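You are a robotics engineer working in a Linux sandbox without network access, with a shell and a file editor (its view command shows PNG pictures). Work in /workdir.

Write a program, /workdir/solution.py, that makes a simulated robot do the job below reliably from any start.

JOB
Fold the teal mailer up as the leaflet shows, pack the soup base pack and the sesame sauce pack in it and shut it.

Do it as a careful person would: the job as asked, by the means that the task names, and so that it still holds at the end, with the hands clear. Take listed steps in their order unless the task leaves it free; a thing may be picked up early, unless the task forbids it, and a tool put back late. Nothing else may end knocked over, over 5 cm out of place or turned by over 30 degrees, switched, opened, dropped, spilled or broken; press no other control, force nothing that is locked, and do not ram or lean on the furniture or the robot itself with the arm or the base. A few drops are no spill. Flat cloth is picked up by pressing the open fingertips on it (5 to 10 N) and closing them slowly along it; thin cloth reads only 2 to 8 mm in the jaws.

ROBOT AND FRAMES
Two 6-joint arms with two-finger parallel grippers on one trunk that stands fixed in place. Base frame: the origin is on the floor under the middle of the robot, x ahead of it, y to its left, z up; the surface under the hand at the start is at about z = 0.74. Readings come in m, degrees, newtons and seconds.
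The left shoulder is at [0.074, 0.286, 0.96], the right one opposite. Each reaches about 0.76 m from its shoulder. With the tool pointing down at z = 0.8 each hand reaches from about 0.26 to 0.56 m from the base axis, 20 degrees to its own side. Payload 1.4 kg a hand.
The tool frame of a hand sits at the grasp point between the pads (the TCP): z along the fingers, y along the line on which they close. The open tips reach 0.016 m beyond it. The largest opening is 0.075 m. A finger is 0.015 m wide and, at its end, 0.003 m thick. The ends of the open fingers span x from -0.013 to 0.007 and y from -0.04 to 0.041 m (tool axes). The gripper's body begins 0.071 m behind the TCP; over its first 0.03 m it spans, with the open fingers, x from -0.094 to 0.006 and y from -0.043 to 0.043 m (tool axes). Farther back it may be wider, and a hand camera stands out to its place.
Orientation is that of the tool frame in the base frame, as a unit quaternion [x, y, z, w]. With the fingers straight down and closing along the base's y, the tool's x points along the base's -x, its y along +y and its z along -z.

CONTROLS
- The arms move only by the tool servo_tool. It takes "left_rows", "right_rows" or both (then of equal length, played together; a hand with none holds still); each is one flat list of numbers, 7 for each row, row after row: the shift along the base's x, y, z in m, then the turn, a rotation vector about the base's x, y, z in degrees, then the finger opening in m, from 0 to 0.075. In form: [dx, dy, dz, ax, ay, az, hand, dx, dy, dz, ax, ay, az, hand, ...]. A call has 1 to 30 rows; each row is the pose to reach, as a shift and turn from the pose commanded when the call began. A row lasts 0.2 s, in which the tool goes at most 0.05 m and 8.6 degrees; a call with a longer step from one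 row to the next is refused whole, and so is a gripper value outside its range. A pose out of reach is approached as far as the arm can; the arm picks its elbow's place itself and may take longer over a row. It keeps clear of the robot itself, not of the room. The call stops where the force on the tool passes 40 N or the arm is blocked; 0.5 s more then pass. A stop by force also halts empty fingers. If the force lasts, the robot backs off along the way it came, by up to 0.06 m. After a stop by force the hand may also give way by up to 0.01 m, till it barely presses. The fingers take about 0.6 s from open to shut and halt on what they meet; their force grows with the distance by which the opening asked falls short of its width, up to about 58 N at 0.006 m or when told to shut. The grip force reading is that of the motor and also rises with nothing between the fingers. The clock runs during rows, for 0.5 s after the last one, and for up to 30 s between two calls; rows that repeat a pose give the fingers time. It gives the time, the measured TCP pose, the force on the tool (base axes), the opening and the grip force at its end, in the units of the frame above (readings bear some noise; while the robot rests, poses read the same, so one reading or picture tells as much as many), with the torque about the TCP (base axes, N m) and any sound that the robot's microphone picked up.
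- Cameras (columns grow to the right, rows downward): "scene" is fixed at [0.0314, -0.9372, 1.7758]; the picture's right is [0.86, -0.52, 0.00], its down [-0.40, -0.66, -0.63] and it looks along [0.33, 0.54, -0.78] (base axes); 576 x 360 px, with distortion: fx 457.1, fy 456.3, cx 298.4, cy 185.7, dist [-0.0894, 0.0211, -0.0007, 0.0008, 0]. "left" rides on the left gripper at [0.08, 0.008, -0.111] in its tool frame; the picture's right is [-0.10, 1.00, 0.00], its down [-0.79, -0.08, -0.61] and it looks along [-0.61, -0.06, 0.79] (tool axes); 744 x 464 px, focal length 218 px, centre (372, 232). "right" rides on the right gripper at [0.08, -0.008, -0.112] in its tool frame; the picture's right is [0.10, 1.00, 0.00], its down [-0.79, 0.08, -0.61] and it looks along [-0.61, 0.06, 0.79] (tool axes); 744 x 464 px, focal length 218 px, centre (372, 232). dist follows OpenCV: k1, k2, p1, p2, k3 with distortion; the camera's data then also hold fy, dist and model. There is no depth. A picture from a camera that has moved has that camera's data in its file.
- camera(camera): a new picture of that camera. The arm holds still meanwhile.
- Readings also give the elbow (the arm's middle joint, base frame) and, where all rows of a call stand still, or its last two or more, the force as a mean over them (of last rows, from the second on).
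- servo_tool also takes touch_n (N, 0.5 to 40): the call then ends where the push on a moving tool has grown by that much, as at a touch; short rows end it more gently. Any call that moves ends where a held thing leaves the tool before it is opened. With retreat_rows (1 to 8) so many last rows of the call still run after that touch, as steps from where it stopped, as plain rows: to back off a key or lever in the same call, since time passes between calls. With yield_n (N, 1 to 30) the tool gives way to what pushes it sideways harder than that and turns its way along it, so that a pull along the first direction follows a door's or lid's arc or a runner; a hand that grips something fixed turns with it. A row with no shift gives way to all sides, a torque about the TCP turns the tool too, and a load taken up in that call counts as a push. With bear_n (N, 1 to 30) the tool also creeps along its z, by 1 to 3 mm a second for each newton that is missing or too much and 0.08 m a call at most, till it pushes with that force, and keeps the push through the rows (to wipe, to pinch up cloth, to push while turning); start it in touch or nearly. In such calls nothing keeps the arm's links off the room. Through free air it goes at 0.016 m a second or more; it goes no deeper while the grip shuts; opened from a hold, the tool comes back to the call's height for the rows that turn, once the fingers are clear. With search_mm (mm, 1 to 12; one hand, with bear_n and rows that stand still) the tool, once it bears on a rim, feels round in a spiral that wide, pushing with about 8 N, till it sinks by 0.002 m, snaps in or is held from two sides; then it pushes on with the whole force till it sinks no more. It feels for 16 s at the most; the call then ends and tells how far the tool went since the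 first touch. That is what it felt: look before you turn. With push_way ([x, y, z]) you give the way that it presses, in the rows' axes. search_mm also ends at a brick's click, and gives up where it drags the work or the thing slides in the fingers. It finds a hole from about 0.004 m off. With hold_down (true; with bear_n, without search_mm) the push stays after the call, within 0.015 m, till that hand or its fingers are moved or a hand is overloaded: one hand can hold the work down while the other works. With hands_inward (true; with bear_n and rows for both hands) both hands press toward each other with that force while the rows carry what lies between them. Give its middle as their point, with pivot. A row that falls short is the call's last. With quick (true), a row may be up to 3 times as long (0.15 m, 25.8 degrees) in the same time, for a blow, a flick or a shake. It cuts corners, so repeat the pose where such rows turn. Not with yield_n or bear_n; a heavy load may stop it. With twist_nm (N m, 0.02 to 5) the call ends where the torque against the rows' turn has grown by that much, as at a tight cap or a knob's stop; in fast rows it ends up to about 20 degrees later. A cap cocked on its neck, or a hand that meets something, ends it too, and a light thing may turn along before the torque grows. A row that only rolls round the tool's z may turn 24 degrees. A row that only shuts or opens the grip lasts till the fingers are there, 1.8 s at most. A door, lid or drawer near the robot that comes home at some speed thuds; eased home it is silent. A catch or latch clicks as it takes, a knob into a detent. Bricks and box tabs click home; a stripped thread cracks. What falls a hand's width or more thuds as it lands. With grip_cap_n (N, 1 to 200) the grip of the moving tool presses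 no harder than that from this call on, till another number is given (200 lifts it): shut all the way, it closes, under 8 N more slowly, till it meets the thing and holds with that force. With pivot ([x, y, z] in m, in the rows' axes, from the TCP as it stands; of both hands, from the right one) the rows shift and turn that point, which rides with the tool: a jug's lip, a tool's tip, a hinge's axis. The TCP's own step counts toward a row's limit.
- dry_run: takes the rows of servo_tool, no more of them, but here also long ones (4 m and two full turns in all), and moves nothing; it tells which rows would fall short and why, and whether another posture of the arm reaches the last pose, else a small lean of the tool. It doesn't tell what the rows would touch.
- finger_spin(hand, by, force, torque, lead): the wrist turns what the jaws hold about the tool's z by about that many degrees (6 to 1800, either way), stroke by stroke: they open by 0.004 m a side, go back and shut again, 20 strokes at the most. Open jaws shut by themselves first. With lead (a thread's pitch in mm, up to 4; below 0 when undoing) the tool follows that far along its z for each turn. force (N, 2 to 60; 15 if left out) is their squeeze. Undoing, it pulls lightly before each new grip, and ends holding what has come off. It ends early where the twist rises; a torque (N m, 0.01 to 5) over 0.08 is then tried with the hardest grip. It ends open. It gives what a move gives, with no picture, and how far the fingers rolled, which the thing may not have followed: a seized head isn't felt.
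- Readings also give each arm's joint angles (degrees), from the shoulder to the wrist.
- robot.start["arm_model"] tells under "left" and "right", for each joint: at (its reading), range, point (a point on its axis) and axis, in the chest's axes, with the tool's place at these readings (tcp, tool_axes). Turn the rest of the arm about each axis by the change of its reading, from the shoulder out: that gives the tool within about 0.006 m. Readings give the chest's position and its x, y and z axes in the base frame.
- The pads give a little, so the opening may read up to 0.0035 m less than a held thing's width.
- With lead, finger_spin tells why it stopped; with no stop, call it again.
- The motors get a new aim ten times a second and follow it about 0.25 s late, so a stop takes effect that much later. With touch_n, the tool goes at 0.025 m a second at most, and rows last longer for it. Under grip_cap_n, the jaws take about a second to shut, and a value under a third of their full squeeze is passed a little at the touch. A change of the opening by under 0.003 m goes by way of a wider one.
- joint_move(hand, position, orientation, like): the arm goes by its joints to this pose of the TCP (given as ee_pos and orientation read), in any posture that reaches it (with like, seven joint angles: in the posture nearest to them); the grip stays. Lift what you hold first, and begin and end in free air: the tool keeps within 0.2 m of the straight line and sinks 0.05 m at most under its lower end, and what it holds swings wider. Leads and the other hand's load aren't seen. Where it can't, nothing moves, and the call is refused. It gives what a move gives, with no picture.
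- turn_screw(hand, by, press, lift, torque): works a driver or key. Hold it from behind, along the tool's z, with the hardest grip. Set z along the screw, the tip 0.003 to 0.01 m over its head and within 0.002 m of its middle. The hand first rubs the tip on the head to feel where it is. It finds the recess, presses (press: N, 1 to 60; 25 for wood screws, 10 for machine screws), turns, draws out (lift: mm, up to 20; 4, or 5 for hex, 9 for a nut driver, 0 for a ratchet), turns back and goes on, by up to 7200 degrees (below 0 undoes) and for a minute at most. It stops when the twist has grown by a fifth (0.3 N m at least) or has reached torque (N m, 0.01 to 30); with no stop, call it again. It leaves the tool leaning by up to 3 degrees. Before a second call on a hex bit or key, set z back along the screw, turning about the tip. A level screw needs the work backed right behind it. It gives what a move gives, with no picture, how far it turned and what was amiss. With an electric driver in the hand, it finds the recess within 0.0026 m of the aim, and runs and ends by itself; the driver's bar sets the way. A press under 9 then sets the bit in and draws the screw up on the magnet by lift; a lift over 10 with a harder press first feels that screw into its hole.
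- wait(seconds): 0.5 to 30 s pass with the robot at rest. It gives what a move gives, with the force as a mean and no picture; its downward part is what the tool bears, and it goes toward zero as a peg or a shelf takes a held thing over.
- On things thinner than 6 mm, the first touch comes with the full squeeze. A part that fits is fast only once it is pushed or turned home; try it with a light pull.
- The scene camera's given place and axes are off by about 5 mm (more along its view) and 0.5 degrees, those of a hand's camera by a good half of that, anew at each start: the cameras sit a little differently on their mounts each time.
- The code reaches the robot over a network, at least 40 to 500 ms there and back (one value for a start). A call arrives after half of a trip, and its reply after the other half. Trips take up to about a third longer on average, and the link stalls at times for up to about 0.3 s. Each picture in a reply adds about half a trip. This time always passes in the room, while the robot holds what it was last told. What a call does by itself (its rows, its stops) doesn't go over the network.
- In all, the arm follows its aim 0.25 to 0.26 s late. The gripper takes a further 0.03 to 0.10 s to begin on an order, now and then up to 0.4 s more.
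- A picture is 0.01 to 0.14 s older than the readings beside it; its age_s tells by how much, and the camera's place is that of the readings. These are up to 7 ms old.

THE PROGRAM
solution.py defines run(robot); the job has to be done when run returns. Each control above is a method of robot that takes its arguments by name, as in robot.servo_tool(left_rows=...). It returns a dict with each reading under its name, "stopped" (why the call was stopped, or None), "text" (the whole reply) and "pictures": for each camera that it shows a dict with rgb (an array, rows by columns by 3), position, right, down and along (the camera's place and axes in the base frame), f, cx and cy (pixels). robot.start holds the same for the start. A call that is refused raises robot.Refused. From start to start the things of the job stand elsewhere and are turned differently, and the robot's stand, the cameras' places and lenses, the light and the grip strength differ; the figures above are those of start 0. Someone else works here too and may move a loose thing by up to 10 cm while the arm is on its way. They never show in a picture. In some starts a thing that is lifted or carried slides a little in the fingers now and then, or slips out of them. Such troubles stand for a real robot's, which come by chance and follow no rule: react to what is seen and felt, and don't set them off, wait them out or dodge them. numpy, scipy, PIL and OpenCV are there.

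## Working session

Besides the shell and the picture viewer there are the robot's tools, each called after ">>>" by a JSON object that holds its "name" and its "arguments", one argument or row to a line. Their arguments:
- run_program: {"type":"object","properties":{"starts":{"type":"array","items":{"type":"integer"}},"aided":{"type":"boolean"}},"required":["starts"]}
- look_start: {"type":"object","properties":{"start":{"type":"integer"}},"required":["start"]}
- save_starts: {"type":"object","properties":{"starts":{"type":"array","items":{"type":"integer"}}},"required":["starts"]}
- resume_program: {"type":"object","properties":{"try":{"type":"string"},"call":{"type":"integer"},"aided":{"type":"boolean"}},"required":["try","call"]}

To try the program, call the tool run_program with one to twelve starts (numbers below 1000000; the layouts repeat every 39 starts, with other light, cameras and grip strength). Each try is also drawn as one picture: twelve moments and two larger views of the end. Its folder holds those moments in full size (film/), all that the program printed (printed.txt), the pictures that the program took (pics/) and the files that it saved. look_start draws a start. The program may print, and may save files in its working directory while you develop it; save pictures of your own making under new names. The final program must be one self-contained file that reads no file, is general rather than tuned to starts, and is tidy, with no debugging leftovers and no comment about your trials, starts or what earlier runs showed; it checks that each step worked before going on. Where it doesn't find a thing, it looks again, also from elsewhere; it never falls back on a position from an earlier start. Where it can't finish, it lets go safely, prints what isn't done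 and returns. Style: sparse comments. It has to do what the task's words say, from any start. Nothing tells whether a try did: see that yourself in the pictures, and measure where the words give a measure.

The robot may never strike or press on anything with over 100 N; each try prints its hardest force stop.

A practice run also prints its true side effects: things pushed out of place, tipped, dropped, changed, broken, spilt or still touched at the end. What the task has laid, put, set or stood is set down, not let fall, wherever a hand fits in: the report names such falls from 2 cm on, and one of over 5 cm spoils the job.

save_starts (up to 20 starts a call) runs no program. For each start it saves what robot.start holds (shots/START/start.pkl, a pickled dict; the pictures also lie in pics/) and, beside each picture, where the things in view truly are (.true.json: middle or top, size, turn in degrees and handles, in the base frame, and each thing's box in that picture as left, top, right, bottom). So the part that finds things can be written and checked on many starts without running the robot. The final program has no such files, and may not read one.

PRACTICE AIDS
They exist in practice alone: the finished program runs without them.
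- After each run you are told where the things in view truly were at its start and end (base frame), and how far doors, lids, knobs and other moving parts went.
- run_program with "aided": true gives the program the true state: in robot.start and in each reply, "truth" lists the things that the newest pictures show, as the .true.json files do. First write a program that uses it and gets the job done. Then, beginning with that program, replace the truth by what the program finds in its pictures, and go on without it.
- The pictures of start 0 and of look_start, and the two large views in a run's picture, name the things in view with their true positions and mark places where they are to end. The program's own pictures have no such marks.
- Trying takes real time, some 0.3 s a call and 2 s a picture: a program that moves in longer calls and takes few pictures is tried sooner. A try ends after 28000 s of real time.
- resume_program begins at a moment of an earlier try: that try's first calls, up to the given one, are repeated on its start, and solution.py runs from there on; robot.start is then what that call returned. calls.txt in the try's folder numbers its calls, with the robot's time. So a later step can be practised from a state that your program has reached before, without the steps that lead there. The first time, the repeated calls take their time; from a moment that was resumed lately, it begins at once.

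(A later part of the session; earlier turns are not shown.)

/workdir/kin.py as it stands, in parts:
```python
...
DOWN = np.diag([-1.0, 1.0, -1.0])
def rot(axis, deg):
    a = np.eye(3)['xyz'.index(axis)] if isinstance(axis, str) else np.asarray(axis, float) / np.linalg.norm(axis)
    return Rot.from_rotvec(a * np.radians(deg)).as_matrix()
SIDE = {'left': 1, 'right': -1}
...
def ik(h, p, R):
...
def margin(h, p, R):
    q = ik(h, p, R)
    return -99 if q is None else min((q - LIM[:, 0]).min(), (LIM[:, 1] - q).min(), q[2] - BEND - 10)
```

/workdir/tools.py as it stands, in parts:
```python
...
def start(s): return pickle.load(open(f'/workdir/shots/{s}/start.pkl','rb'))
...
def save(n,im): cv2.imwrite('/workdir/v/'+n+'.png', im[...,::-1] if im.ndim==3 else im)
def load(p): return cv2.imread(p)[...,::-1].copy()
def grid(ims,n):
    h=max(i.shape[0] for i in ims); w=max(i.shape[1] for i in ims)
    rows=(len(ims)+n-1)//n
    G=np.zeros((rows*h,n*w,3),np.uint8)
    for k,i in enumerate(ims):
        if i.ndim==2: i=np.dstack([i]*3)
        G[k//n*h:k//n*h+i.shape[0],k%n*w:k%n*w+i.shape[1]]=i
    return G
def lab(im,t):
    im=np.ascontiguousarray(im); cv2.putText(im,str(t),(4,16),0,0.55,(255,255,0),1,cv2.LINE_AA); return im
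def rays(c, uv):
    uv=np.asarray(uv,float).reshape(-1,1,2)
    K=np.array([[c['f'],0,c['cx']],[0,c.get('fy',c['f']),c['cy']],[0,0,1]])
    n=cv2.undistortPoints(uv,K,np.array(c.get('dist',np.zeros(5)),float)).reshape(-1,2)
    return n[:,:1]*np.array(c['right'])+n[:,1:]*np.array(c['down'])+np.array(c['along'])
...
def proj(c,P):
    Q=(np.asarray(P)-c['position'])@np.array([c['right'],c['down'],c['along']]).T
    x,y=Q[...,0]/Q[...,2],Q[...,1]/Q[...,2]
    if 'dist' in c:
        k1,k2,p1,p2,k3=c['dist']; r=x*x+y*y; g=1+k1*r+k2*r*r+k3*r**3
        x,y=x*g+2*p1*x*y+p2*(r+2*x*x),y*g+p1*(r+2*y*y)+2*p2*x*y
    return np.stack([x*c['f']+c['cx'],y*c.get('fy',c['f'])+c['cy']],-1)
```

View /workdir/v/a.png

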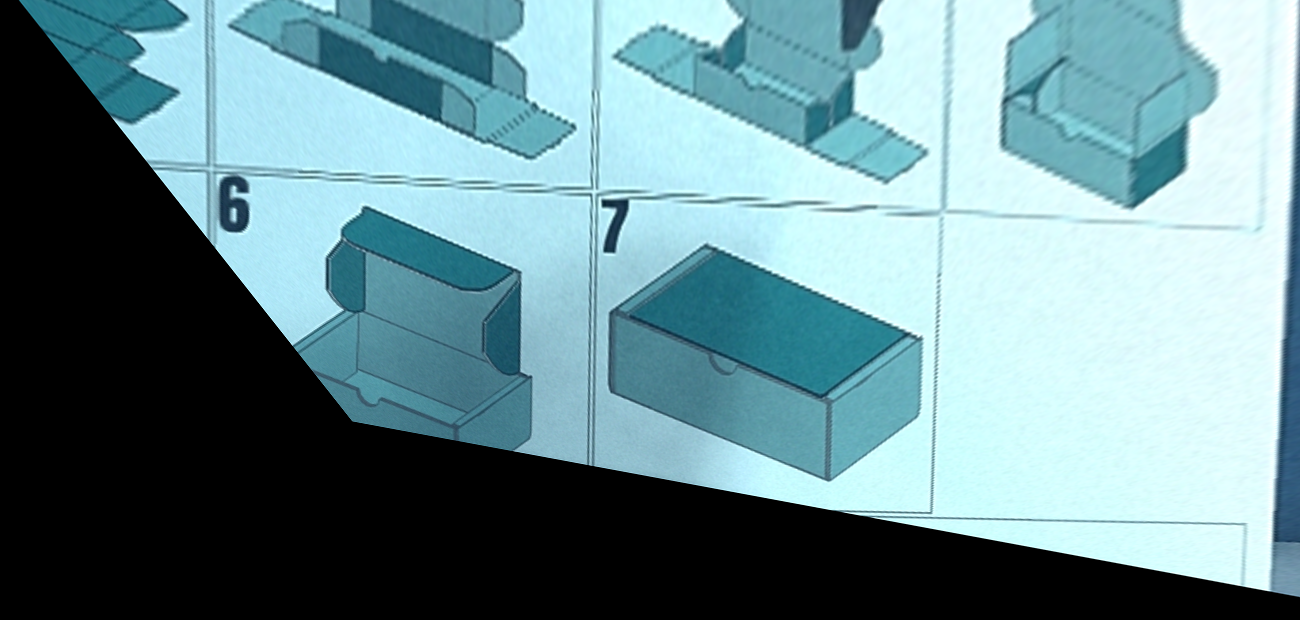

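View /workdir/v/b.png

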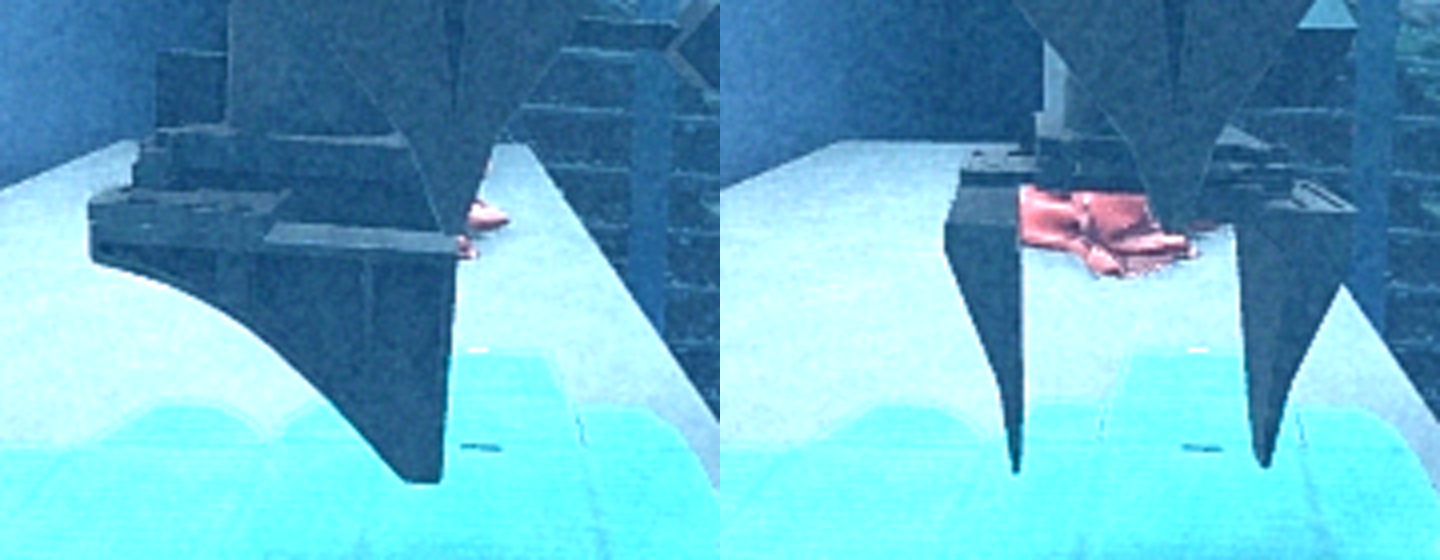

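```bash
cd /workdir; cat > m1.py <<'E'
from tools import *
from kin import *
L=pickle.load(open('runs/004_start38/log.pkl','rb'))
C=np.array([0.376,-0.141,0.743]); R=rot('z',-92.3)
x,y=np.meshgrid(np.arange(-0.02,0.23,0.0005),np.arange(0.28,-0.13,-0.0005))
P=C+x[...,None]*R[:,0]+y[...,None]*R[:,1]
out=[]
for i in (11,12,13):
    c=L[i][2]['pictures']['right']
    uv=proj(c,P).astype(np.float32); out.append(cv2.remap(c['rgb'],uv[...,0],uv[...,1],cv2.INTER_CUBIC))
save('a',grid(out,3))
c=L[3][2]['pictures']['left']
def onplane(c,pts,p0,n):
    uv=[(743-(260+(u+.5)/4-.5),463-(200+(v+.5)/4-.5)) for u,v in pts]
    d=rays(c,uv); return c['position']+d*(((p0-c['position'])@n)/(d@n))[:,None]
Q=onplane(c,[(441,483),(405,482),(370,440),(330,398),(280,352),(230,315),(180,289),(92,262),(90,205),(455,252),(448,350)],np.array([0.4,-0.09+0.04,0.84]),np.array([0,1,0]))
print(np.round((Q-Q[0])*1000,1),Q[0])
c=L[6][2]['pictures']['left']
Q=onplane(c,[(296,473),(545,467),(280,385),(303,385),(255,320),(226,245),(301,245),(572,380),(635,212)],np.array([0.4,-0.06+0.006,0.84]),rot('z',10)@np.array([0,1,0]))
print(np.round((Q-Q[0])@rot('z',10)*1000,1),Q[0])
E
python3 m1.py
```

```text
[[ 0.   0.   0. ]
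 [10.6 -0.   1.4]
 [19.7 -0.  15.5]
 [30.2  0.  29.5]
 [43.1 -0.  44.7]
 [56.  -0.  56.9]
 [69.1 -0.  65.7]
 [92.2 -0.  75.6]
 [90.8 -0.  91.8]
 [-8.9 -0.  69.6]
 [-4.9 -0.  40.7]] [ 0.40169347 -0.05        0.83068346]
[[   0.     0.     0. ]
 [ -75.     0.   -13.1]
 [   2.     0.    27. ]
 [  -4.4    0.    25.9]
 [   7.    -0.    46.9]
 [  12.6    0.    69.2]
 [  -7.5    0.    66.5]
 [ -85.4   -0.    13.4]
 [-108.6    0.    63.4]] [ 0.44309903 -0.04640048  0.84034582]
```

View /workdir/v/a.png

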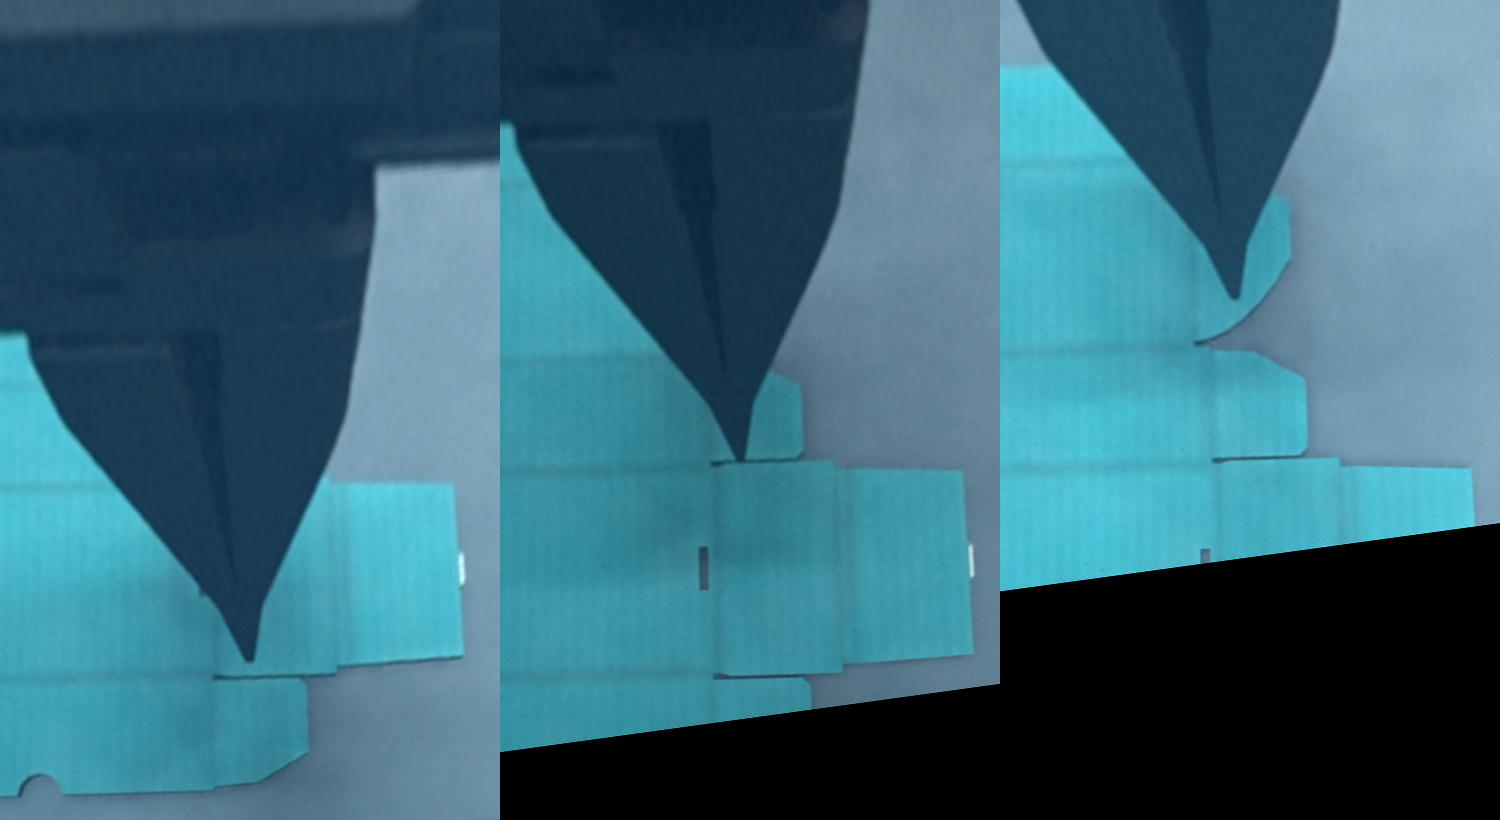

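```bash
cd /workdir; cat > lib0.py <<'E'
import cv2, pickle, time
def say(*a): print(*a, file=open('log.txt', 'a'))
def at(tip, R, o=0.0, f=0, x=0.002, z=0.016):
    return (np.asarray(tip, float) - R @ [x, f * o / 2, z], R, o)
class Bot:
    def __init__(s, robot):
        s.r = robot; s.last = robot.start; s.log = []
        if 'left_ee_pos' not in s.last: s.last = robot.wait(seconds=0.5)
        s.cmd = {h: (s.pos(h), s.ori(h), min(0.075, max(0, s.last[h + '_opening']))) for h in ('left', 'right')}
    def pos(s, h): return np.array(s.last[h + '_ee_pos'])
    def ori(s, h): return Rot.from_quat(s.last[h + '_orientation']).as_matrix()
    def go(s, left=None, right=None, v=0.03, w=7, hold=0, **kw):
        G = {h: g if isinstance(g, list) else [g] for h, g in (('left', left), ('right', right)) if g is not None}
        rows = {h: [s.cmd[h]] for h in G}
        for k in range(max(map(len, G.values()))):
            n = 1; D = {}
            for h in G:
                g = G[h][min(k, len(G[h]) - 1)]; a = rows[h][-1]
                p, R, o = [a[i] if i >= len(g) or g[i] is None else g[i] for i in range(3)]
                d = np.array(p) - a[0]; rv = Rot.from_matrix(R @ a[1].T).as_rotvec(degrees=True)
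                n = max(n, int(np.ceil(np.linalg.norm(d) / v)), int(np.ceil(np.linalg.norm(rv) / w)))
                D[h] = a, d, rv, o
            for h, (a, d, rv, o) in D.items():
                rows[h] += [(a[0] + d * i / n, Rot.from_rotvec(rv * i / n, degrees=True).as_matrix() @ a[1], a[2] + (o - a[2]) * i / n) for i in range(1, n + 1)]
        for h in G:
            rows[h] = rows[h][1:] + [rows[h][-1]] * hold
            for p, R, o in rows[h]:
                if margin(h, p, R) < 0: raise Exception(f'reach {h} {p} {ik(h, p, R)}')
        N = len(rows[h])
        for k in range(0, N, 30):
            A = {h + '_rows': [float(x) for p, R, o in rows[h][k:k + 30] for x in (*(p - s.cmd[h][0]), *Rot.from_matrix(R @ s.cmd[h][1].T).as_rotvec(degrees=True), min(0.075, max(0, o)))] for h in G}
            s.last = s.r.servo_tool(**A, **kw)
            for h in G: s.cmd[h] = rows[h][k:k + 30][-1]
            extra = [l for l in s.last['text'].split('\n') if not l.startswith(('time', 'left_', 'right_', 'chest', 'left joints', 'right joints'))]
            if extra: say('  !!', extra)
            if s.last['stopped'] or 'out of reach' in s.last['text']:
                say('STOP', s.last['stopped'])
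                for h in G: s.cmd[h] = s.pos(h), s.ori(h), s.cmd[h][2]
                break
        for h in G:
            say(h[0], np.round(s.cmd[h][0] * 1000), 'e', np.round((s.pos(h) - s.cmd[h][0]) * 1000, 1), 'r', np.round(Rot.from_matrix(s.ori(h) @ s.cmd[h][1].T).as_rotvec(degrees=True), 1), 'F', s.last[h + '_wrist_force'], 'o', s.last[h + '_opening'])
        return s.last
    def cam(s, c, tag=''):
        r = s.r.camera(camera=c); s.log.append((tag, c, r, s.last))
        if tag: say('##', len(s.log) - 1, tag, s.state(r))
        return r
    def state(s, r):
        out = []
        for t in r.get('truth') or []:
            n = ''.join(w[0] for w in t['name'].split()[2:])
            if 'now' in t and abs(t['now']) > 0.4: out.append(f"{n}={t['now']:.0f}")
            if t['name'] == 'teal mailer': out.append(f" box={t['centre']},{t['yaw']},{t['tilt']}")
        return ' '.join(sorted(out))
def run(robot):
    b = Bot(robot)
    try: main(b)
    finally: pickle.dump(b.log, open('log.pkl', 'wb'))
E
cat > e2.py <<'E'
def main(b):
    C=np.array([0.376,-0.141,0.74]); B=rot('z',-92.3)
    W=lambda x,y,z: C+B@np.array([x,y,z])/1000
    RL=rot('z',-50)@rot('y',-35)@DOWN
    RR=rot('z',-2.3)@rot('x',40)@DOWN
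    b.go(right=at(W(235,-25,60),RR,0.03,-1))
    b.go(left=at(W(-60,0,60),RL))
    for z in (15,9,6,3,0,-3,-6): b.go(left=at(W(-60,0,z),RL),v=0.01,hold=2)
    for z in (15,9,6,3,0,-3,-6): b.go(right=at(W(235,-25,z),RR,0.03,-1),v=0.01,hold=2)
    say(b.state(b.last))
    b.cam('right','down')
    for x in (220,212,206,200): b.go(right=at(W(x,-25,-3),RR,0.03,-1),v=0.005,hold=2)
    b.cam('right','pushed')
    b.go(right=at(W(197,-25,15),RR,0.03,-1),v=0.004,hold=2)
    b.cam('right','up15')
    b.go(right=at(W(185,-25,20),RR,0.03,-1),v=0.004,hold=2)
    b.cam('right','up20')
    b.go(right=at(W(165,-25,35),RR,0.03,-1),v=0.004,hold=2)
    b.cam('right','up35')
    b.go(right=at(W(235,-25,45),RR,0.075,-1),v=0.01,hold=2)
    b.cam('right','rel')
    b.r.wait(seconds=10)
    b.cam('right','rel+10')
E
cat kin.py lib0.py e2.py > solution.py
cat > show.py <<'E'
import sys,glob
from tools import *
d=sorted(glob.glob('runs/*'))[-1] if len(sys.argv)<2 or sys.argv[1]=='-' else glob.glob(f'runs/{int(sys.argv[1]):03d}_*')[0]
L=pickle.load(open(d+'/log.pkl','rb'))
idx=[int(a) for a in sys.argv[2:]] or range(len(L))
ims=[]
for i in idx:
    t,c,r=L[i][:3]; im=r['pictures'][c]['rgb']
    if c!='scene': im=im[::-1,::-1][104:,84:660]
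    ims.append(lab(im,f'{i} {c} {t}'))
save('a',grid(ims,3 if len(ims)>4 else 2))
E
```

```text
(no output)
```

>>> {"name": "run_program", "arguments": {
  "starts": [38],
  "aided": true
}}

```text
start 38: the program ran to its end; ended at 51 s after 32 calls; force stops 0; side effects: kit box is still touched; picture: runs/005_start38/film.png
truly, at the start (base frame, m): teal mailer middle [0.376, -0.141, 0.741], turned -92.0 degrees; soup base pack middle [0.367, 0.159, 0.748], turned 19.0 degrees; teal mailer inside top [0.38, -0.141, 0.743], turned -92.0 degrees; sesame sauce pack middle [0.517, 0.159, 0.748], turned 48.0 degrees; teal mailer right front ear middle [0.292, -0.245, 0.741], turned to -0.0 degrees (shut 90.0, open 0.0); teal mailer right outer wall middle [0.371, -0.259, 0.741], turned to -0.0 degrees (shut 90.0, open 0.0); teal mailer front wall middle [0.295, -0.137, 0.741], turned to 0.0 degrees (shut 90.0, open 0.0); teal mailer right wall top middle [0.37, -0.291, 0.741], turned to -0.0 degrees (shut 90.0, open 0.0); teal mailer right inner wall middle [0.368, -0.323, 0.741], turned to -0.0 degrees (shut 90.0, open 0.0); teal mailer right back ear middle [0.451, -0.251, 0.741], turned to 0.0 degrees (shut 90.0, open 0.0); teal mailer back wall middle [0.457, -0.144, 0.741], turned to -0.0 degrees (shut 90.0, open 0.0); teal mailer left front ear middle [0.301, -0.03, 0.741], turned to -0.0 degrees (shut 90.0, open 0.0); teal mailer left outer wall middle [0.381, -0.023, 0.741], turned to -0.0 degrees (shut 90.0, open 0.0); teal mailer right lid wing middle [0.532, -0.246, 0.741], turned to 0.0 degrees (shut 90.0, open 0.0); teal mailer left back ear middle [0.46, -0.036, 0.741], turned to 0.0 degrees (shut 90.0, open 0.0); teal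 mailer lid middle [0.536, -0.147, 0.741], turned to -0.0 degrees (shut 90.0, open 0.0)
truly, at the end (base frame, m): teal mailer middle [0.381, -0.147, 0.741], turned -93.0 degrees; soup base pack middle [0.367, 0.159, 0.748], turned 19.0 degrees; teal mailer inside top [0.385, -0.147, 0.743], turned -93.0 degrees; sesame sauce pack middle [0.517, 0.159, 0.748], turned 48.0 degrees; teal mailer left outer wall middle [0.387, -0.029, 0.741], turned to 0.0 degrees (shut 90.0, open 0.0); teal mailer left wall top middle [0.388, 0.004, 0.742], turned to -0.0 degrees (shut 90.0, open 0.0); teal mailer left front ear middle [0.307, -0.036, 0.742], turned to 0.0 degrees (shut 90.0, open 0.0); teal mailer right inner wall middle [0.373, -0.33, 0.742], turned to -0.0 degrees (shut 90.0, open 0.0); teal mailer left back ear middle [0.466, -0.043, 0.742], turned to 0.0 degrees (shut 90.0, open 0.0); teal mailer right wall top middle [0.375, -0.298, 0.742], turned to -0.0 degrees (shut 90.0, open 0.0); teal mailer front wall middle [0.301, -0.143, 0.742], turned to 0.0 degrees (shut 90.0, open 0.0); teal mailer left inner wall middle [0.39, 0.036, 0.742], turned to -0.0 degrees (shut 90.0, open 0.0); teal mailer back wall middle [0.463, -0.151, 0.741], turned to 0.0 degrees (shut 90.0, open 0.0); teal mailer right outer wall middle [0.376, -0.265, 0.742], turned to 0.0 degrees (shut 90.0, open 0.0); teal mailer right front ear middle [0.297, -0.251, 0.742], turned to -0.0 degrees (shut 90.0, open 0.0); teal mailer left lid wing middle [0.546, -0.056, 0.741], turned to 0.0 degrees (shut 90.0, open 0.0)
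truly, parts that move: teal mailer right front ear turns from 90 (shut) to 0 (open) degrees: -0 at the start, -0 to -0 on the way, -0 at the end; teal mailer right outer wall turns from 90 (shut) to 0 (open) degrees: -0 at the start, -0 to -0 on the way, 0 at the end; teal mailer front wall turns from 90 (shut) to 0 (open) degrees: 0 at the start, 0 to 0 on the way, 0 at the end; teal mailer right wall top turns from 90 (shut) to 0 (open) degrees: -0 at the start, -0 to -0 on the way, -0 at the end; teal mailer right inner wall turns from 90 (shut) to 0 (open) degrees: -0 at the start, -0 to -0 on the way, -0 at the end; teal mailer right back ear turns from 90 (shut) to 0 (open) degrees: 0 at the start, 0 to 0 on the way, 0 at the end; teal mailer back wall turns from 90 (shut) to 0 (open) degrees: -0 at the start, -0 to -0 on the way, 0 at the end; teal mailer left front ear turns from 90 (shut) to 0 (open) degrees: -0 at the start, -0 to -0 on the way, 0 at the end
```

```bash
cd /workdir; cat $(ls -d runs/* | tail -1)/log.txt; python3 show.py - 0 1 2 3 4 5
```

```text
r [ 344. -374.  822.] e [-0.8  2.5  0.7] r [-0.5  0.  -0. ] F [-5.2, 3.1, 1.2] o 0.03
l [374. -75. 814.] e [-1.7  1.7  3.4] r [-0.3  0.1  0.2] F [-4.3, 4.5, 0.4] o 0.0
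l [374. -75. 769.] e [-0.5 -0.2  3.2] r [-0.5 -0.1  0.2] F [0.1, 0.5, 0.1] o 0.0
l [374. -75. 763.] e [ 0.6 -1.   4.9] r [-0.7 -0.2  0.2] F [0.1, -0.3, 1.6] o 0.0
l [374. -75. 760.] e [ 0.6 -2.   7.7] r [-0.9 -0.4  0.2] F [0.0, 0.8, 2.2] o 0.0
l [374. -75. 757.] e [ 1.  -2.8 10.5] r [-1.1 -0.6  0.1] F [-1.2, 1.8, 3.7] o 0.0
l [374. -75. 754.] e [ 2.3 -4.2 13.3] r [-1.5 -0.9  0.1] F [-0.1, 2.4, 4.8] o 0.0
l [374. -75. 751.] e [ 3.3 -5.2 16.1] r [-1.8 -1.2  0.1] F [-1.4, 1.2, 3.8] o 0.0
l [374. -75. 748.] e [ 5.6 -7.7 18.9] r [-2.1 -1.4  0.1] F [-1.8, 2.2, 5.9] o 0.0
r [ 344. -374.  777.] e [0.8 0.1 1.4] r [-0.3 -0.  -0. ] F [0.9, -0.2, 0.4] o 0.03
r [ 344. -374.  771.] e [ 0.8 -0.2  1.9] r [-0.3 -0.  -0. ] F [0.1, -0.3, 1.0] o 0.03
r [ 344. -374.  768.] e [0.1 0.2 1.9] r [-0.2  0.2  0.1] F [-0.1, 0.2, 1.7] o 0.03
r [ 344. -374.  765.] e [ 0.5 -0.   3. ] r [-0.2  0.1  0. ] F [0.4, 0.1, 1.8] o 0.03
r [ 344. -374.  762.] e [0.5 0.1 5.9] r [-0.2  0.1  0. ] F [-0.2, 0.3, 2.7] o 0.03
r [ 344. -374.  759.] e [ 0.6 -0.   8.9] r [-0.1  0.  -0.1] F [-1.5, 0.3, 3.7] o 0.03
r [ 344. -374.  756.] e [ 0.6 -0.  11.7] r [ 0.  -0.  -0.3] F [-1.8, 1.0, 5.5] o 0.0297
 box=[0.381, -0.147, 0.741],-92.0,0
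## 0 down  box=[0.381, -0.147, 0.741],-92.0,0
r [ 344. -359.  759.] e [ 1.7 -9.9  8.5] r [-1.4 -0.3 -0.6] F [0.6, -5.8, 4.0] o 0.03
r [ 345. -351.  759.] e [ 3.  -9.2  8.1] r [-1.8 -0.8  0. ] F [0.1, -3.2, 4.6] o 0.03
r [ 345. -345.  759.] e [  4.2 -12.9   8.1] r [-2.  -0.8 -0.7] F [1.0, -8.1, 6.2] o 0.03
r [ 345. -339.  759.] e [  5.3 -13.4   7.8] r [-2.1 -1.3 -0.6] F [1.1, -6.0, 5.9] o 0.03
## 1 pushed  box=[0.381, -0.147, 0.741],-92.0,0
r [ 345. -336.  777.] e [-0.8 -2.9 -3.4] r [-0.8  0.2  0.5] F [0.9, -2.2, 0.1] o 0.03
## 2 up15  box=[0.381, -0.147, 0.741],-93.0,0
r [ 346. -324.  782.] e [-1.6 -0.5 -1.1] r [-0.2  0.4  0.1] F [0.5, -0.6, -0.1] o 0.03
## 3 up20  box=[0.381, -0.147, 0.741],-93.0,0
r [ 346. -304.  797.] e [-0.  -1.  -1.3] r [-0.2  0.2  0.1] F [1.7, -1.1, -0.5] o 0.03
## 4 up35  box=[0.381, -0.147, 0.741],-93.0,0
r [ 344. -356.  821.] e [0.5 1.5 1.8] r [ 0.1 -0.2 -0.1] F [-0.4, 1.1, 1.0] o 0.075
## 5 rel  box=[0.381, -0.147, 0.741],-93.0,0
## 6 rel+10  box=[0.381, -0.147, 0.741],-93.0,0
```

View /workdir/v/a.png

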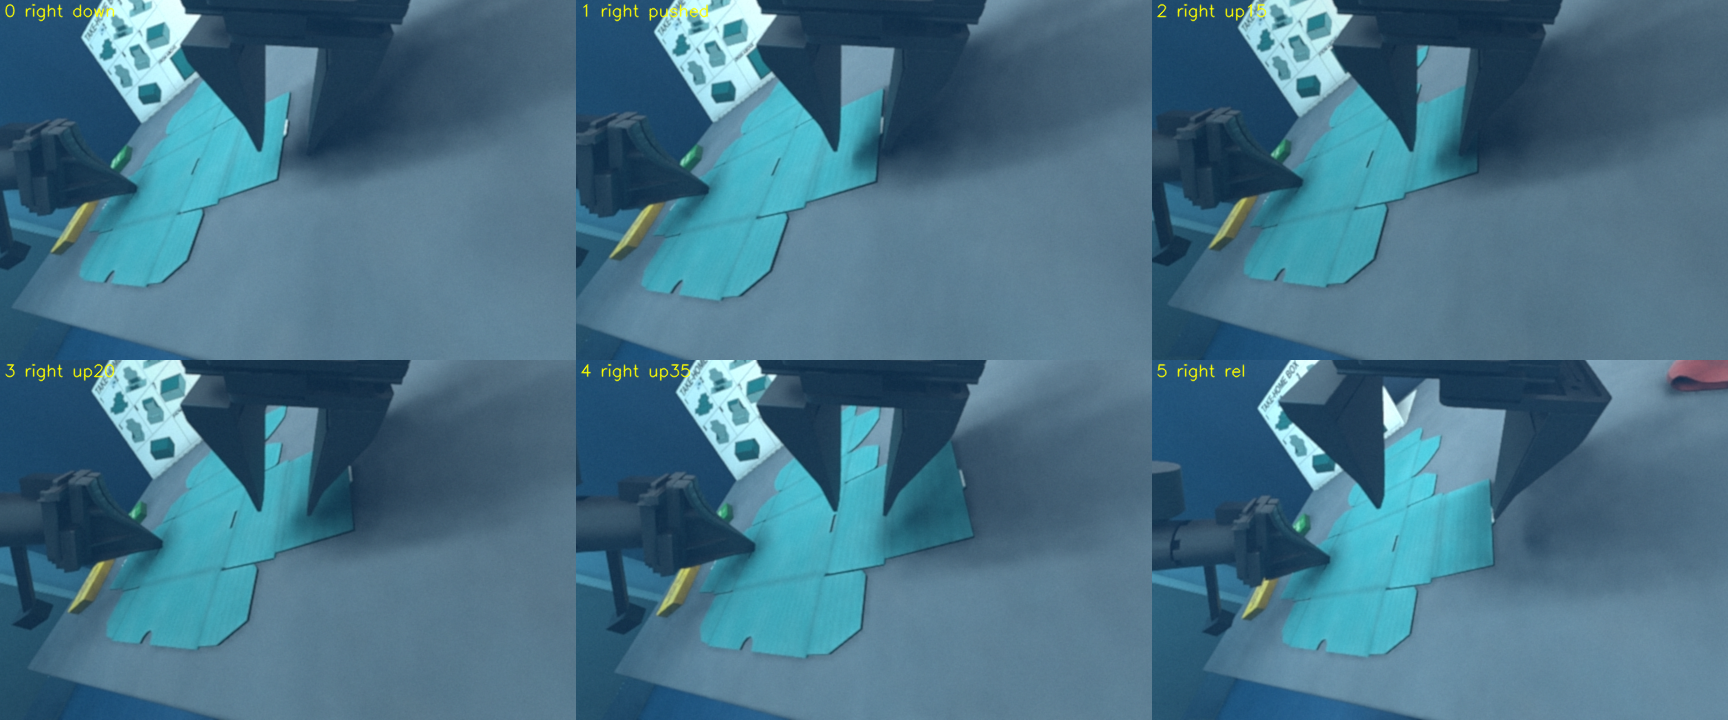

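```bash
cd /workdir; cat > e3.py <<'E'
def main(b):
    t=[t for t in b.r.start['truth'] if t['name']=='teal mailer'][0]
    C=np.array([*t['centre'][:2],0.74])
    rng=np.random.default_rng(int(C[0]*1e4))
    home={'left':([0.3,0.3,0.95],DOWN),'right':([0.28,-0.5,0.95],DOWN)}
    b.go(**home); b.cam('scene')
    for h in ('right','left'):
        n=0
        while n<26:
            tip=C+[rng.uniform(-0.1,0.12),rng.uniform(-0.1,0.1)+0.06*SIDE[h],rng.uniform(0.05,0.14)]
            az=np.degrees(np.arctan2(tip[1]-0.3*SIDE[h],tip[0]-0.06))
            R=rot('z',az)@rot('y',-rng.uniform(-20,45))@rot('x',rng.uniform(-35,35))@rot('z',rng.uniform(-100,100))@DOWN
            g=at(tip,R,rng.choice([0,0.075]))
            cam=g[0]+R@[0.08,0,-0.111]; d=C-cam
            if margin(h,g[0],R)<5 or d@(R@[-0.61,0,0.79])/np.linalg.norm(d)<0.8 or cam[2]<0.85: continue
            try: b.go(**{h:g},hold=2)
            except Exception as e: continue
            b.cam(h); n+=1
        b.go(**{h:(None,rot('z',az)@rot('y',-25)@DOWN)})
        b.go(**{h:home[h]})
E
cat kin.py lib0.py e3.py > solution.py
```

```text
(no output)
```

>>> {"name": "run_program", "arguments": {
  "starts": [38,7,22],
  "aided": true
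}}

```text
start 38: the program ran to its end; ended at 185 s after 110 calls; force stops 0; side effects: none; picture: runs/006_start38/film.png
truly, at the start (base frame, m): teal mailer middle [0.376, -0.141, 0.741], turned -92.0 degrees; soup base pack middle [0.367, 0.159, 0.748], turned 19.0 degrees; teal mailer inside top [0.38, -0.141, 0.743], turned -92.0 degrees; sesame sauce pack middle [0.517, 0.159, 0.748], turned 48.0 degrees; teal mailer right front ear middle [0.292, -0.245, 0.741], turned to -0.0 degrees (shut 90.0, open 0.0); teal mailer right outer wall middle [0.371, -0.259, 0.741], turned to -0.0 degrees (shut 90.0, open 0.0); teal mailer front wall middle [0.295, -0.137, 0.741], turned to 0.0 degrees (shut 90.0, open 0.0); teal mailer right wall top middle [0.37, -0.291, 0.741], turned to -0.0 degrees (shut 90.0, open 0.0); teal mailer right inner wall middle [0.368, -0.323, 0.741], turned to -0.0 degrees (shut 90.0, open 0.0); teal mailer right back ear middle [0.451, -0.251, 0.741], turned to 0.0 degrees (shut 90.0, open 0.0); teal mailer back wall middle [0.457, -0.144, 0.741], turned to -0.0 degrees (shut 90.0, open 0.0); teal mailer left front ear middle [0.301, -0.03, 0.741], turned to -0.0 degrees (shut 90.0, open 0.0); teal mailer left outer wall middle [0.381, -0.023, 0.741], turned to -0.0 degrees (shut 90.0, open 0.0); teal mailer right lid wing middle [0.532, -0.246, 0.741], turned to 0.0 degrees (shut 90.0, open 0.0); teal mailer left back ear middle [0.46, -0.036, 0.741], turned to 0.0 degrees (shut 90.0, open 0.0); teal mailer lid middle [0.536, -0.147, 0.741], turned to -0.0 degrees (shut 90.0, open 0.0)
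truly, at the end (base frame, m): teal mailer middle [0.376, -0.141, 0.741], turned -92.0 degrees; soup base pack middle [0.367, 0.159, 0.748], turned 19.0 degrees; teal mailer inside top [0.38, -0.141, 0.743], turned -92.0 degrees; sesame sauce pack middle [0.517, 0.159, 0.748], turned 48.0 degrees; red t-shirt middle [0.44, -0.658, 0.766], its own corners (two of the hem, then the upper outer ends) [[0.385, -0.681, 0.746], [0.411, -0.634, 0.742], [0.45, -0.692, 0.741], [0.439, -0.512, 0.747]], the middle of its top edge [0.48, -0.62, 0.742], 20% lying open; teal mailer right inner wall middle [0.368, -0.323, 0.741], turned to -0.0 degrees (shut 90.0, open 0.0); teal mailer right wall top middle [0.37, -0.291, 0.741], turned to -0.0 degrees (shut 90.0, open 0.0); teal mailer right front ear middle [0.292, -0.245, 0.741], turned to -0.0 degrees (shut 90.0, open 0.0); teal mailer right outer wall middle [0.371, -0.259, 0.741], turned to -0.0 degrees (shut 90.0, open 0.0); teal mailer left inner wall middle [0.383, 0.042, 0.741], turned to -0.0 degrees (shut 90.0, open 0.0); teal mailer left wall top middle [0.382, 0.01, 0.741], turned to -0.0 degrees (shut 90.0, open 0.0); teal mailer right back ear middle [0.451, -0.251, 0.741], turned to 0.0 degrees (shut 90.0, open 0.0); teal mailer left front ear middle [0.301, -0.03, 0.741], turned to -0.0 degrees (shut 90.0, open 0.0); teal mailer left outer wall middle [0.381, -0.023, 0.741], turned to -0.0 degrees (shut 90.0, open 0.0); teal mailer right lid wing middle [0.532, -0.246, 0.741], turned to 0.0 degrees (shut 90.0, open 0.0); teal mailer front wall middle [0.295, -0.137, 0.741], turned to 0.0 degrees (shut 90.0, open 0.0)
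truly, parts that move: teal mailer right front ear turns from 90 (shut) to 0 (open) degrees: -0 at the start, -0 to -0 on the way, -0 at the end; teal mailer right outer wall turns from 90 (shut) to 0 (open) degrees: -0 at the start, -0 to -0 on the way, -0 at the end; teal mailer front wall turns from 90 (shut) to 0 (open) degrees: 0 at the start, 0 to 0 on the way, 0 at the end; teal mailer right wall top turns from 90 (shut) to 0 (open) degrees: -0 at the start, -0 to -0 on the way, -0 at the end; teal mailer right inner wall turns from 90 (shut) to 0 (open) degrees: -0 at the start, -0 to -0 on the way, -0 at the end; teal mailer right back ear turns from 90 (shut) to 0 (open) degrees: 0 at the start, 0 to 0 on the way, 0 at the end; teal mailer back wall turns from 90 (shut) to 0 (open) degrees: -0 at the start, -0 to -0 on the way, -0 at the end; teal mailer left front ear turns from 90 (shut) to 0 (open) degrees: -0 at the start, -0 to -0 on the way, -0 at the end

start 7: the program ran to its end; ended at 181 s after 110 calls; force stops 0; side effects: none; picture: runs/006_start7/film.png
truly, at the start (base frame, m): teal mailer middle [0.382, -0.154, 0.741], turned -61.0 degrees; soup base pack middle [0.354, 0.099, 0.748], turned -12.0 degrees; teal mailer inside top [0.386, -0.152, 0.743], turned -61.0 degrees; sesame sauce pack middle [0.517, 0.087, 0.748], turned 131.0 degrees; teal mailer front wall middle [0.311, -0.192, 0.741], turned to 0.0 degrees (shut 90.0, open 0.0); teal mailer right front ear middle [0.364, -0.286, 0.741], turned to -0.0 degrees (shut 90.0, open 0.0); teal mailer right outer wall middle [0.439, -0.257, 0.741], turned to -0.0 degrees (shut 90.0, open 0.0); teal mailer left front ear middle [0.261, -0.097, 0.741],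 turned to -0.0 degrees (shut 90.0, open 0.0); teal mailer right wall top middle [0.454, -0.286, 0.741], turned to -0.0 degrees (shut 90.0, open 0.0); teal mailer back wall middle [0.453, -0.115, 0.741], turned to -0.0 degrees (shut 90.0, open 0.0); teal mailer right inner wall middle [0.47, -0.314, 0.741], turned to -0.0 degrees (shut 90.0, open 0.0); teal mailer left outer wall middle [0.325, -0.05, 0.741], turned to -0.0 degrees (shut 90.0, open 0.0); teal mailer right back ear middle [0.503, -0.21, 0.741], turned to 0.0 degrees (shut 90.0, open 0.0); teal mailer left wall top middle [0.31, -0.021, 0.741], turned to -0.0 degrees (shut 90.0, open 0.0); teal mailer left back ear middle [0.4, -0.021, 0.741], turned to 0.0 degrees (shut 90.0, open 0.0); teal mailer left inner wall middle [0.294, 0.007, 0.741], turned to -0.0 degrees (shut 90.0, open 0.0)
truly, at the end (base frame, m): teal mailer middle [0.382, -0.154, 0.741], turned -61.0 degrees; soup base pack middle [0.354, 0.099, 0.748], turned -12.0 degrees; teal mailer inside top [0.386, -0.152, 0.743], turned -61.0 degrees; sesame sauce pack middle [0.517, 0.087, 0.748], turned 131.0 degrees; teal mailer right front ear middle [0.364, -0.286, 0.741], turned to -0.0 degrees (shut 90.0, open 0.0); teal mailer right inner wall middle [0.47, -0.314, 0.741], turned to -0.0 degrees (shut 90.0, open 0.0); teal mailer right wall top middle [0.454, -0.286, 0.741], turned to -0.0 degrees (shut 90.0, open 0.0); teal mailer right outer wall middle [0.439, -0.257, 0.741], turned to -0.0 degrees (shut 90.0, open 0.0); red t-shirt middle [0.44, -0.758, 0.766], its own corners (two of the hem, then the upper outer ends) [[0.385, -0.781, 0.746], [0.411, -0.734, 0.742], [0.45, -0.792, 0.741], [0.439, -0.612, 0.747]], the middle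 of its top edge [0.48, -0.72, 0.742], 20% lying open; teal mailer left inner wall middle [0.294, 0.007, 0.741], turned to -0.0 degrees (shut 90.0, open 0.0); teal mailer front wall middle [0.311, -0.192, 0.741], turned to 0.0 degrees (shut 90.0, open 0.0); teal mailer left wall top middle [0.31, -0.021, 0.741], turned to -0.0 degrees (shut 90.0, open 0.0); teal mailer left back ear middle [0.4, -0.021, 0.741], turned to 0.0 degrees (shut 90.0, open 0.0); teal mailer left lid wing middle [0.476, 0.01, 0.741], turned to 0.0 degrees (shut 90.0, open 0.0); teal mailer left outer wall middle [0.325, -0.05, 0.741], turned to -0.0 degrees (shut 90.0, open 0.0); teal mailer right back ear middle [0.503, -0.21, 0.741], turned to 0.0 degrees (shut 90.0, open 0.0)
truly, parts that move: teal mailer front wall turns from 90 (shut) to 0 (open) degrees: 0 at the start, 0 to 0 on the way, 0 at the end; teal mailer right front ear turns from 90 (shut) to 0 (open) degrees: -0 at the start, -0 to -0 on the way, -0 at the end; teal mailer right outer wall turns from 90 (shut) to 0 (open) degrees: -0 at the start, -0 to -0 on the way, -0 at the end; teal mailer left front ear turns from 90 (shut) to 0 (open) degrees: -0 at the start, -0 to -0 on the way, -0 at the end; teal mailer right wall top turns from 90 (shut) to 0 (open) degrees: -0 at the start, -0 to -0 on the way, -0 at the end; teal mailer back wall turns from 90 (shut) to 0 (open) degrees: -0 at the start, -0 to -0 on the way, -0 at the end; teal mailer right inner wall turns from 90 (shut) to 0 (open) degrees: -0 at the start, -0 to -0 on the way, -0 at the end; teal mailer left outer wall turns from 90 (shut) to 0 (open) degrees: -0 at the start, -0 to -0 on the way, -0 at the end

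start 22: the program ran to its end; ended at 206 s after 110 calls; force stops 0; side effects: none; picture: runs/006_start22/film.png
truly, at the start (base frame, m): teal mailer middle [0.383, -0.143, 0.741], turned -102.0 degrees; soup base pack middle [0.399, 0.137, 0.748], turned -157.0 degrees; teal mailer inside top [0.387, -0.144, 0.743], turned -102.0 degrees; sesame sauce pack middle [0.575, 0.073, 0.748], turned -116.0 degrees; teal mailer right front ear middle [0.282, -0.232, 0.741], turned to -0.0 degrees (shut 90.0, open 0.0); teal mailer right outer wall middle [0.358, -0.259, 0.741], turned to -0.0 degrees (shut 90.0, open 0.0); teal mailer right wall top middle [0.351, -0.291, 0.741], turned to -0.0 degrees (shut 90.0, open 0.0); teal mailer front wall middle [0.304, -0.126, 0.741], turned to 0.0 degrees (shut 90.0, open 0.0); teal mailer right inner wall middle [0.344, -0.322, 0.741], turned to -0.0 degrees (shut 90.0, open 0.0); teal mailer right back ear middle [0.438, -0.265, 0.741], turned to 0.0 degrees (shut 90.0, open 0.0); teal mailer back wall middle [0.462, -0.16, 0.741], turned to -0.0 degrees (shut 90.0, open 0.0); teal mailer left front ear middle [0.327, -0.021, 0.741], turned to -0.0 degrees (shut 90.0, open 0.0); teal mailer right lid wing middle [0.519, -0.273, 0.741], turned to 0.0 degrees (shut 90.0, open 0.0); teal mailer left outer wall middle [0.407, -0.028, 0.741], turned to -0.0 degrees (shut 90.0, open 0.0); teal mailer lid middle [0.54, -0.177, 0.741], turned to -0.0 degrees (shut 90.0, open 0.0); teal mailer left back ear middle [0.483, -0.055, 0.741], turned to 0.0 degrees (shut 90.0, open 0.0)
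truly, at the end (base frame, m): teal mailer middle [0.383, -0.143, 0.741], turned -102.0 degrees; soup base pack middle [0.399, 0.137, 0.748], turned -157.0 degrees; teal mailer inside top [0.387, -0.144, 0.743], turned -102.0 degrees; sesame sauce pack middle [0.575, 0.073, 0.748], turned -116.0 degrees; teal mailer right inner wall middle [0.344, -0.322, 0.741], turned to -0.0 degrees (shut 90.0, open 0.0); teal mailer right wall top middle [0.351, -0.291, 0.741], turned to -0.0 degrees (shut 90.0, open 0.0); teal mailer right outer wall middle [0.358, -0.259, 0.741], turned to -0.0 degrees (shut 90.0, open 0.0); teal mailer right front ear middle [0.282, -0.232, 0.741], turned to -0.0 degrees (shut 90.0, open 0.0); red t-shirt middle [0.44, -0.758, 0.766], its own corners (two of the hem, then the upper outer ends) [[0.385, -0.781, 0.746], [0.411, -0.734, 0.742], [0.45, -0.792, 0.741], [0.439, -0.612, 0.747]], the middle of its top edge [0.48, -0.72, 0.742], 20% lying open; teal mailer right back ear middle [0.438, -0.265, 0.741], turned to 0.0 degrees (shut 90.0, open 0.0); teal mailer left inner wall middle [0.421, 0.036, 0.741], turned to -0.0 degrees (shut 90.0, open 0.0); teal mailer left wall top middle [0.414, 0.004, 0.741], turned to -0.0 degrees (shut 90.0, open 0.0); teal mailer left front ear middle [0.327, -0.021, 0.741], turned to -0.0 degrees (shut 90.0, open 0.0); teal mailer right lid wing middle [0.519, -0.273, 0.741], turned to 0.0 degrees (shut 90.0, open 0.0); teal mailer left outer wall middle [0.407, -0.028, 0.741], turned to -0.0 degrees (shut 90.0, open 0.0); teal mailer front wall middle [0.304, -0.126, 0.741], turned to 0.0 degrees (shut 90.0, open 0.0)
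truly, parts that move: teal mailer right front ear turns from 90 (shut) to 0 (open) degrees: -0 at the start, -0 to -0 on the way, -0 at the end; teal mailer right outer wall turns from 90 (shut) to 0 (open) degrees: -0 at the start, -0 to -0 on the way, -0 at the end; teal mailer right wall top turns from 90 (shut) to 0 (open) degrees: -0 at the start, -0 to -0 on the way, -0 at the end; teal mailer front wall turns from 90 (shut) to 0 (open) degrees: 0 at the start, 0 to 0 on the way, 0 at the end; teal mailer right inner wall turns from 90 (shut) to 0 (open) degrees: -0 at the start, -0 to -0 on the way, -0 at the end; teal mailer right back ear turns from 90 (shut) to 0 (open) degrees: 0 at the start, 0 to 0 on the way, 0 at the end; teal mailer back wall turns from 90 (shut) to 0 (open) degrees: -0 at the start, -0 to -0 on the way, -0 at the end; teal mailer left front ear turns from 90 (shut) to 0 (open) degrees: -0 at the start, -0 to -0 on the way, -0 at the end
```

```bash
cd /workdir; grep -h -c STOP runs/006*/log.txt; python3 -c "
from tools import *
L=pickle.load(open('runs/006_start38/log.pkl','rb'))
M=pickle.load(open('runs/006_start7/log.pkl','rb'))
N=pickle.load(open('runs/006_start22/log.pkl','rb'))
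save('a',grid([lab(X[i][2]['pictures'][X[i][1]]['rgb'][:400],i) for X in (L,M,N) for i in (3,30)],2))
"
```

```text
0
0
0
```

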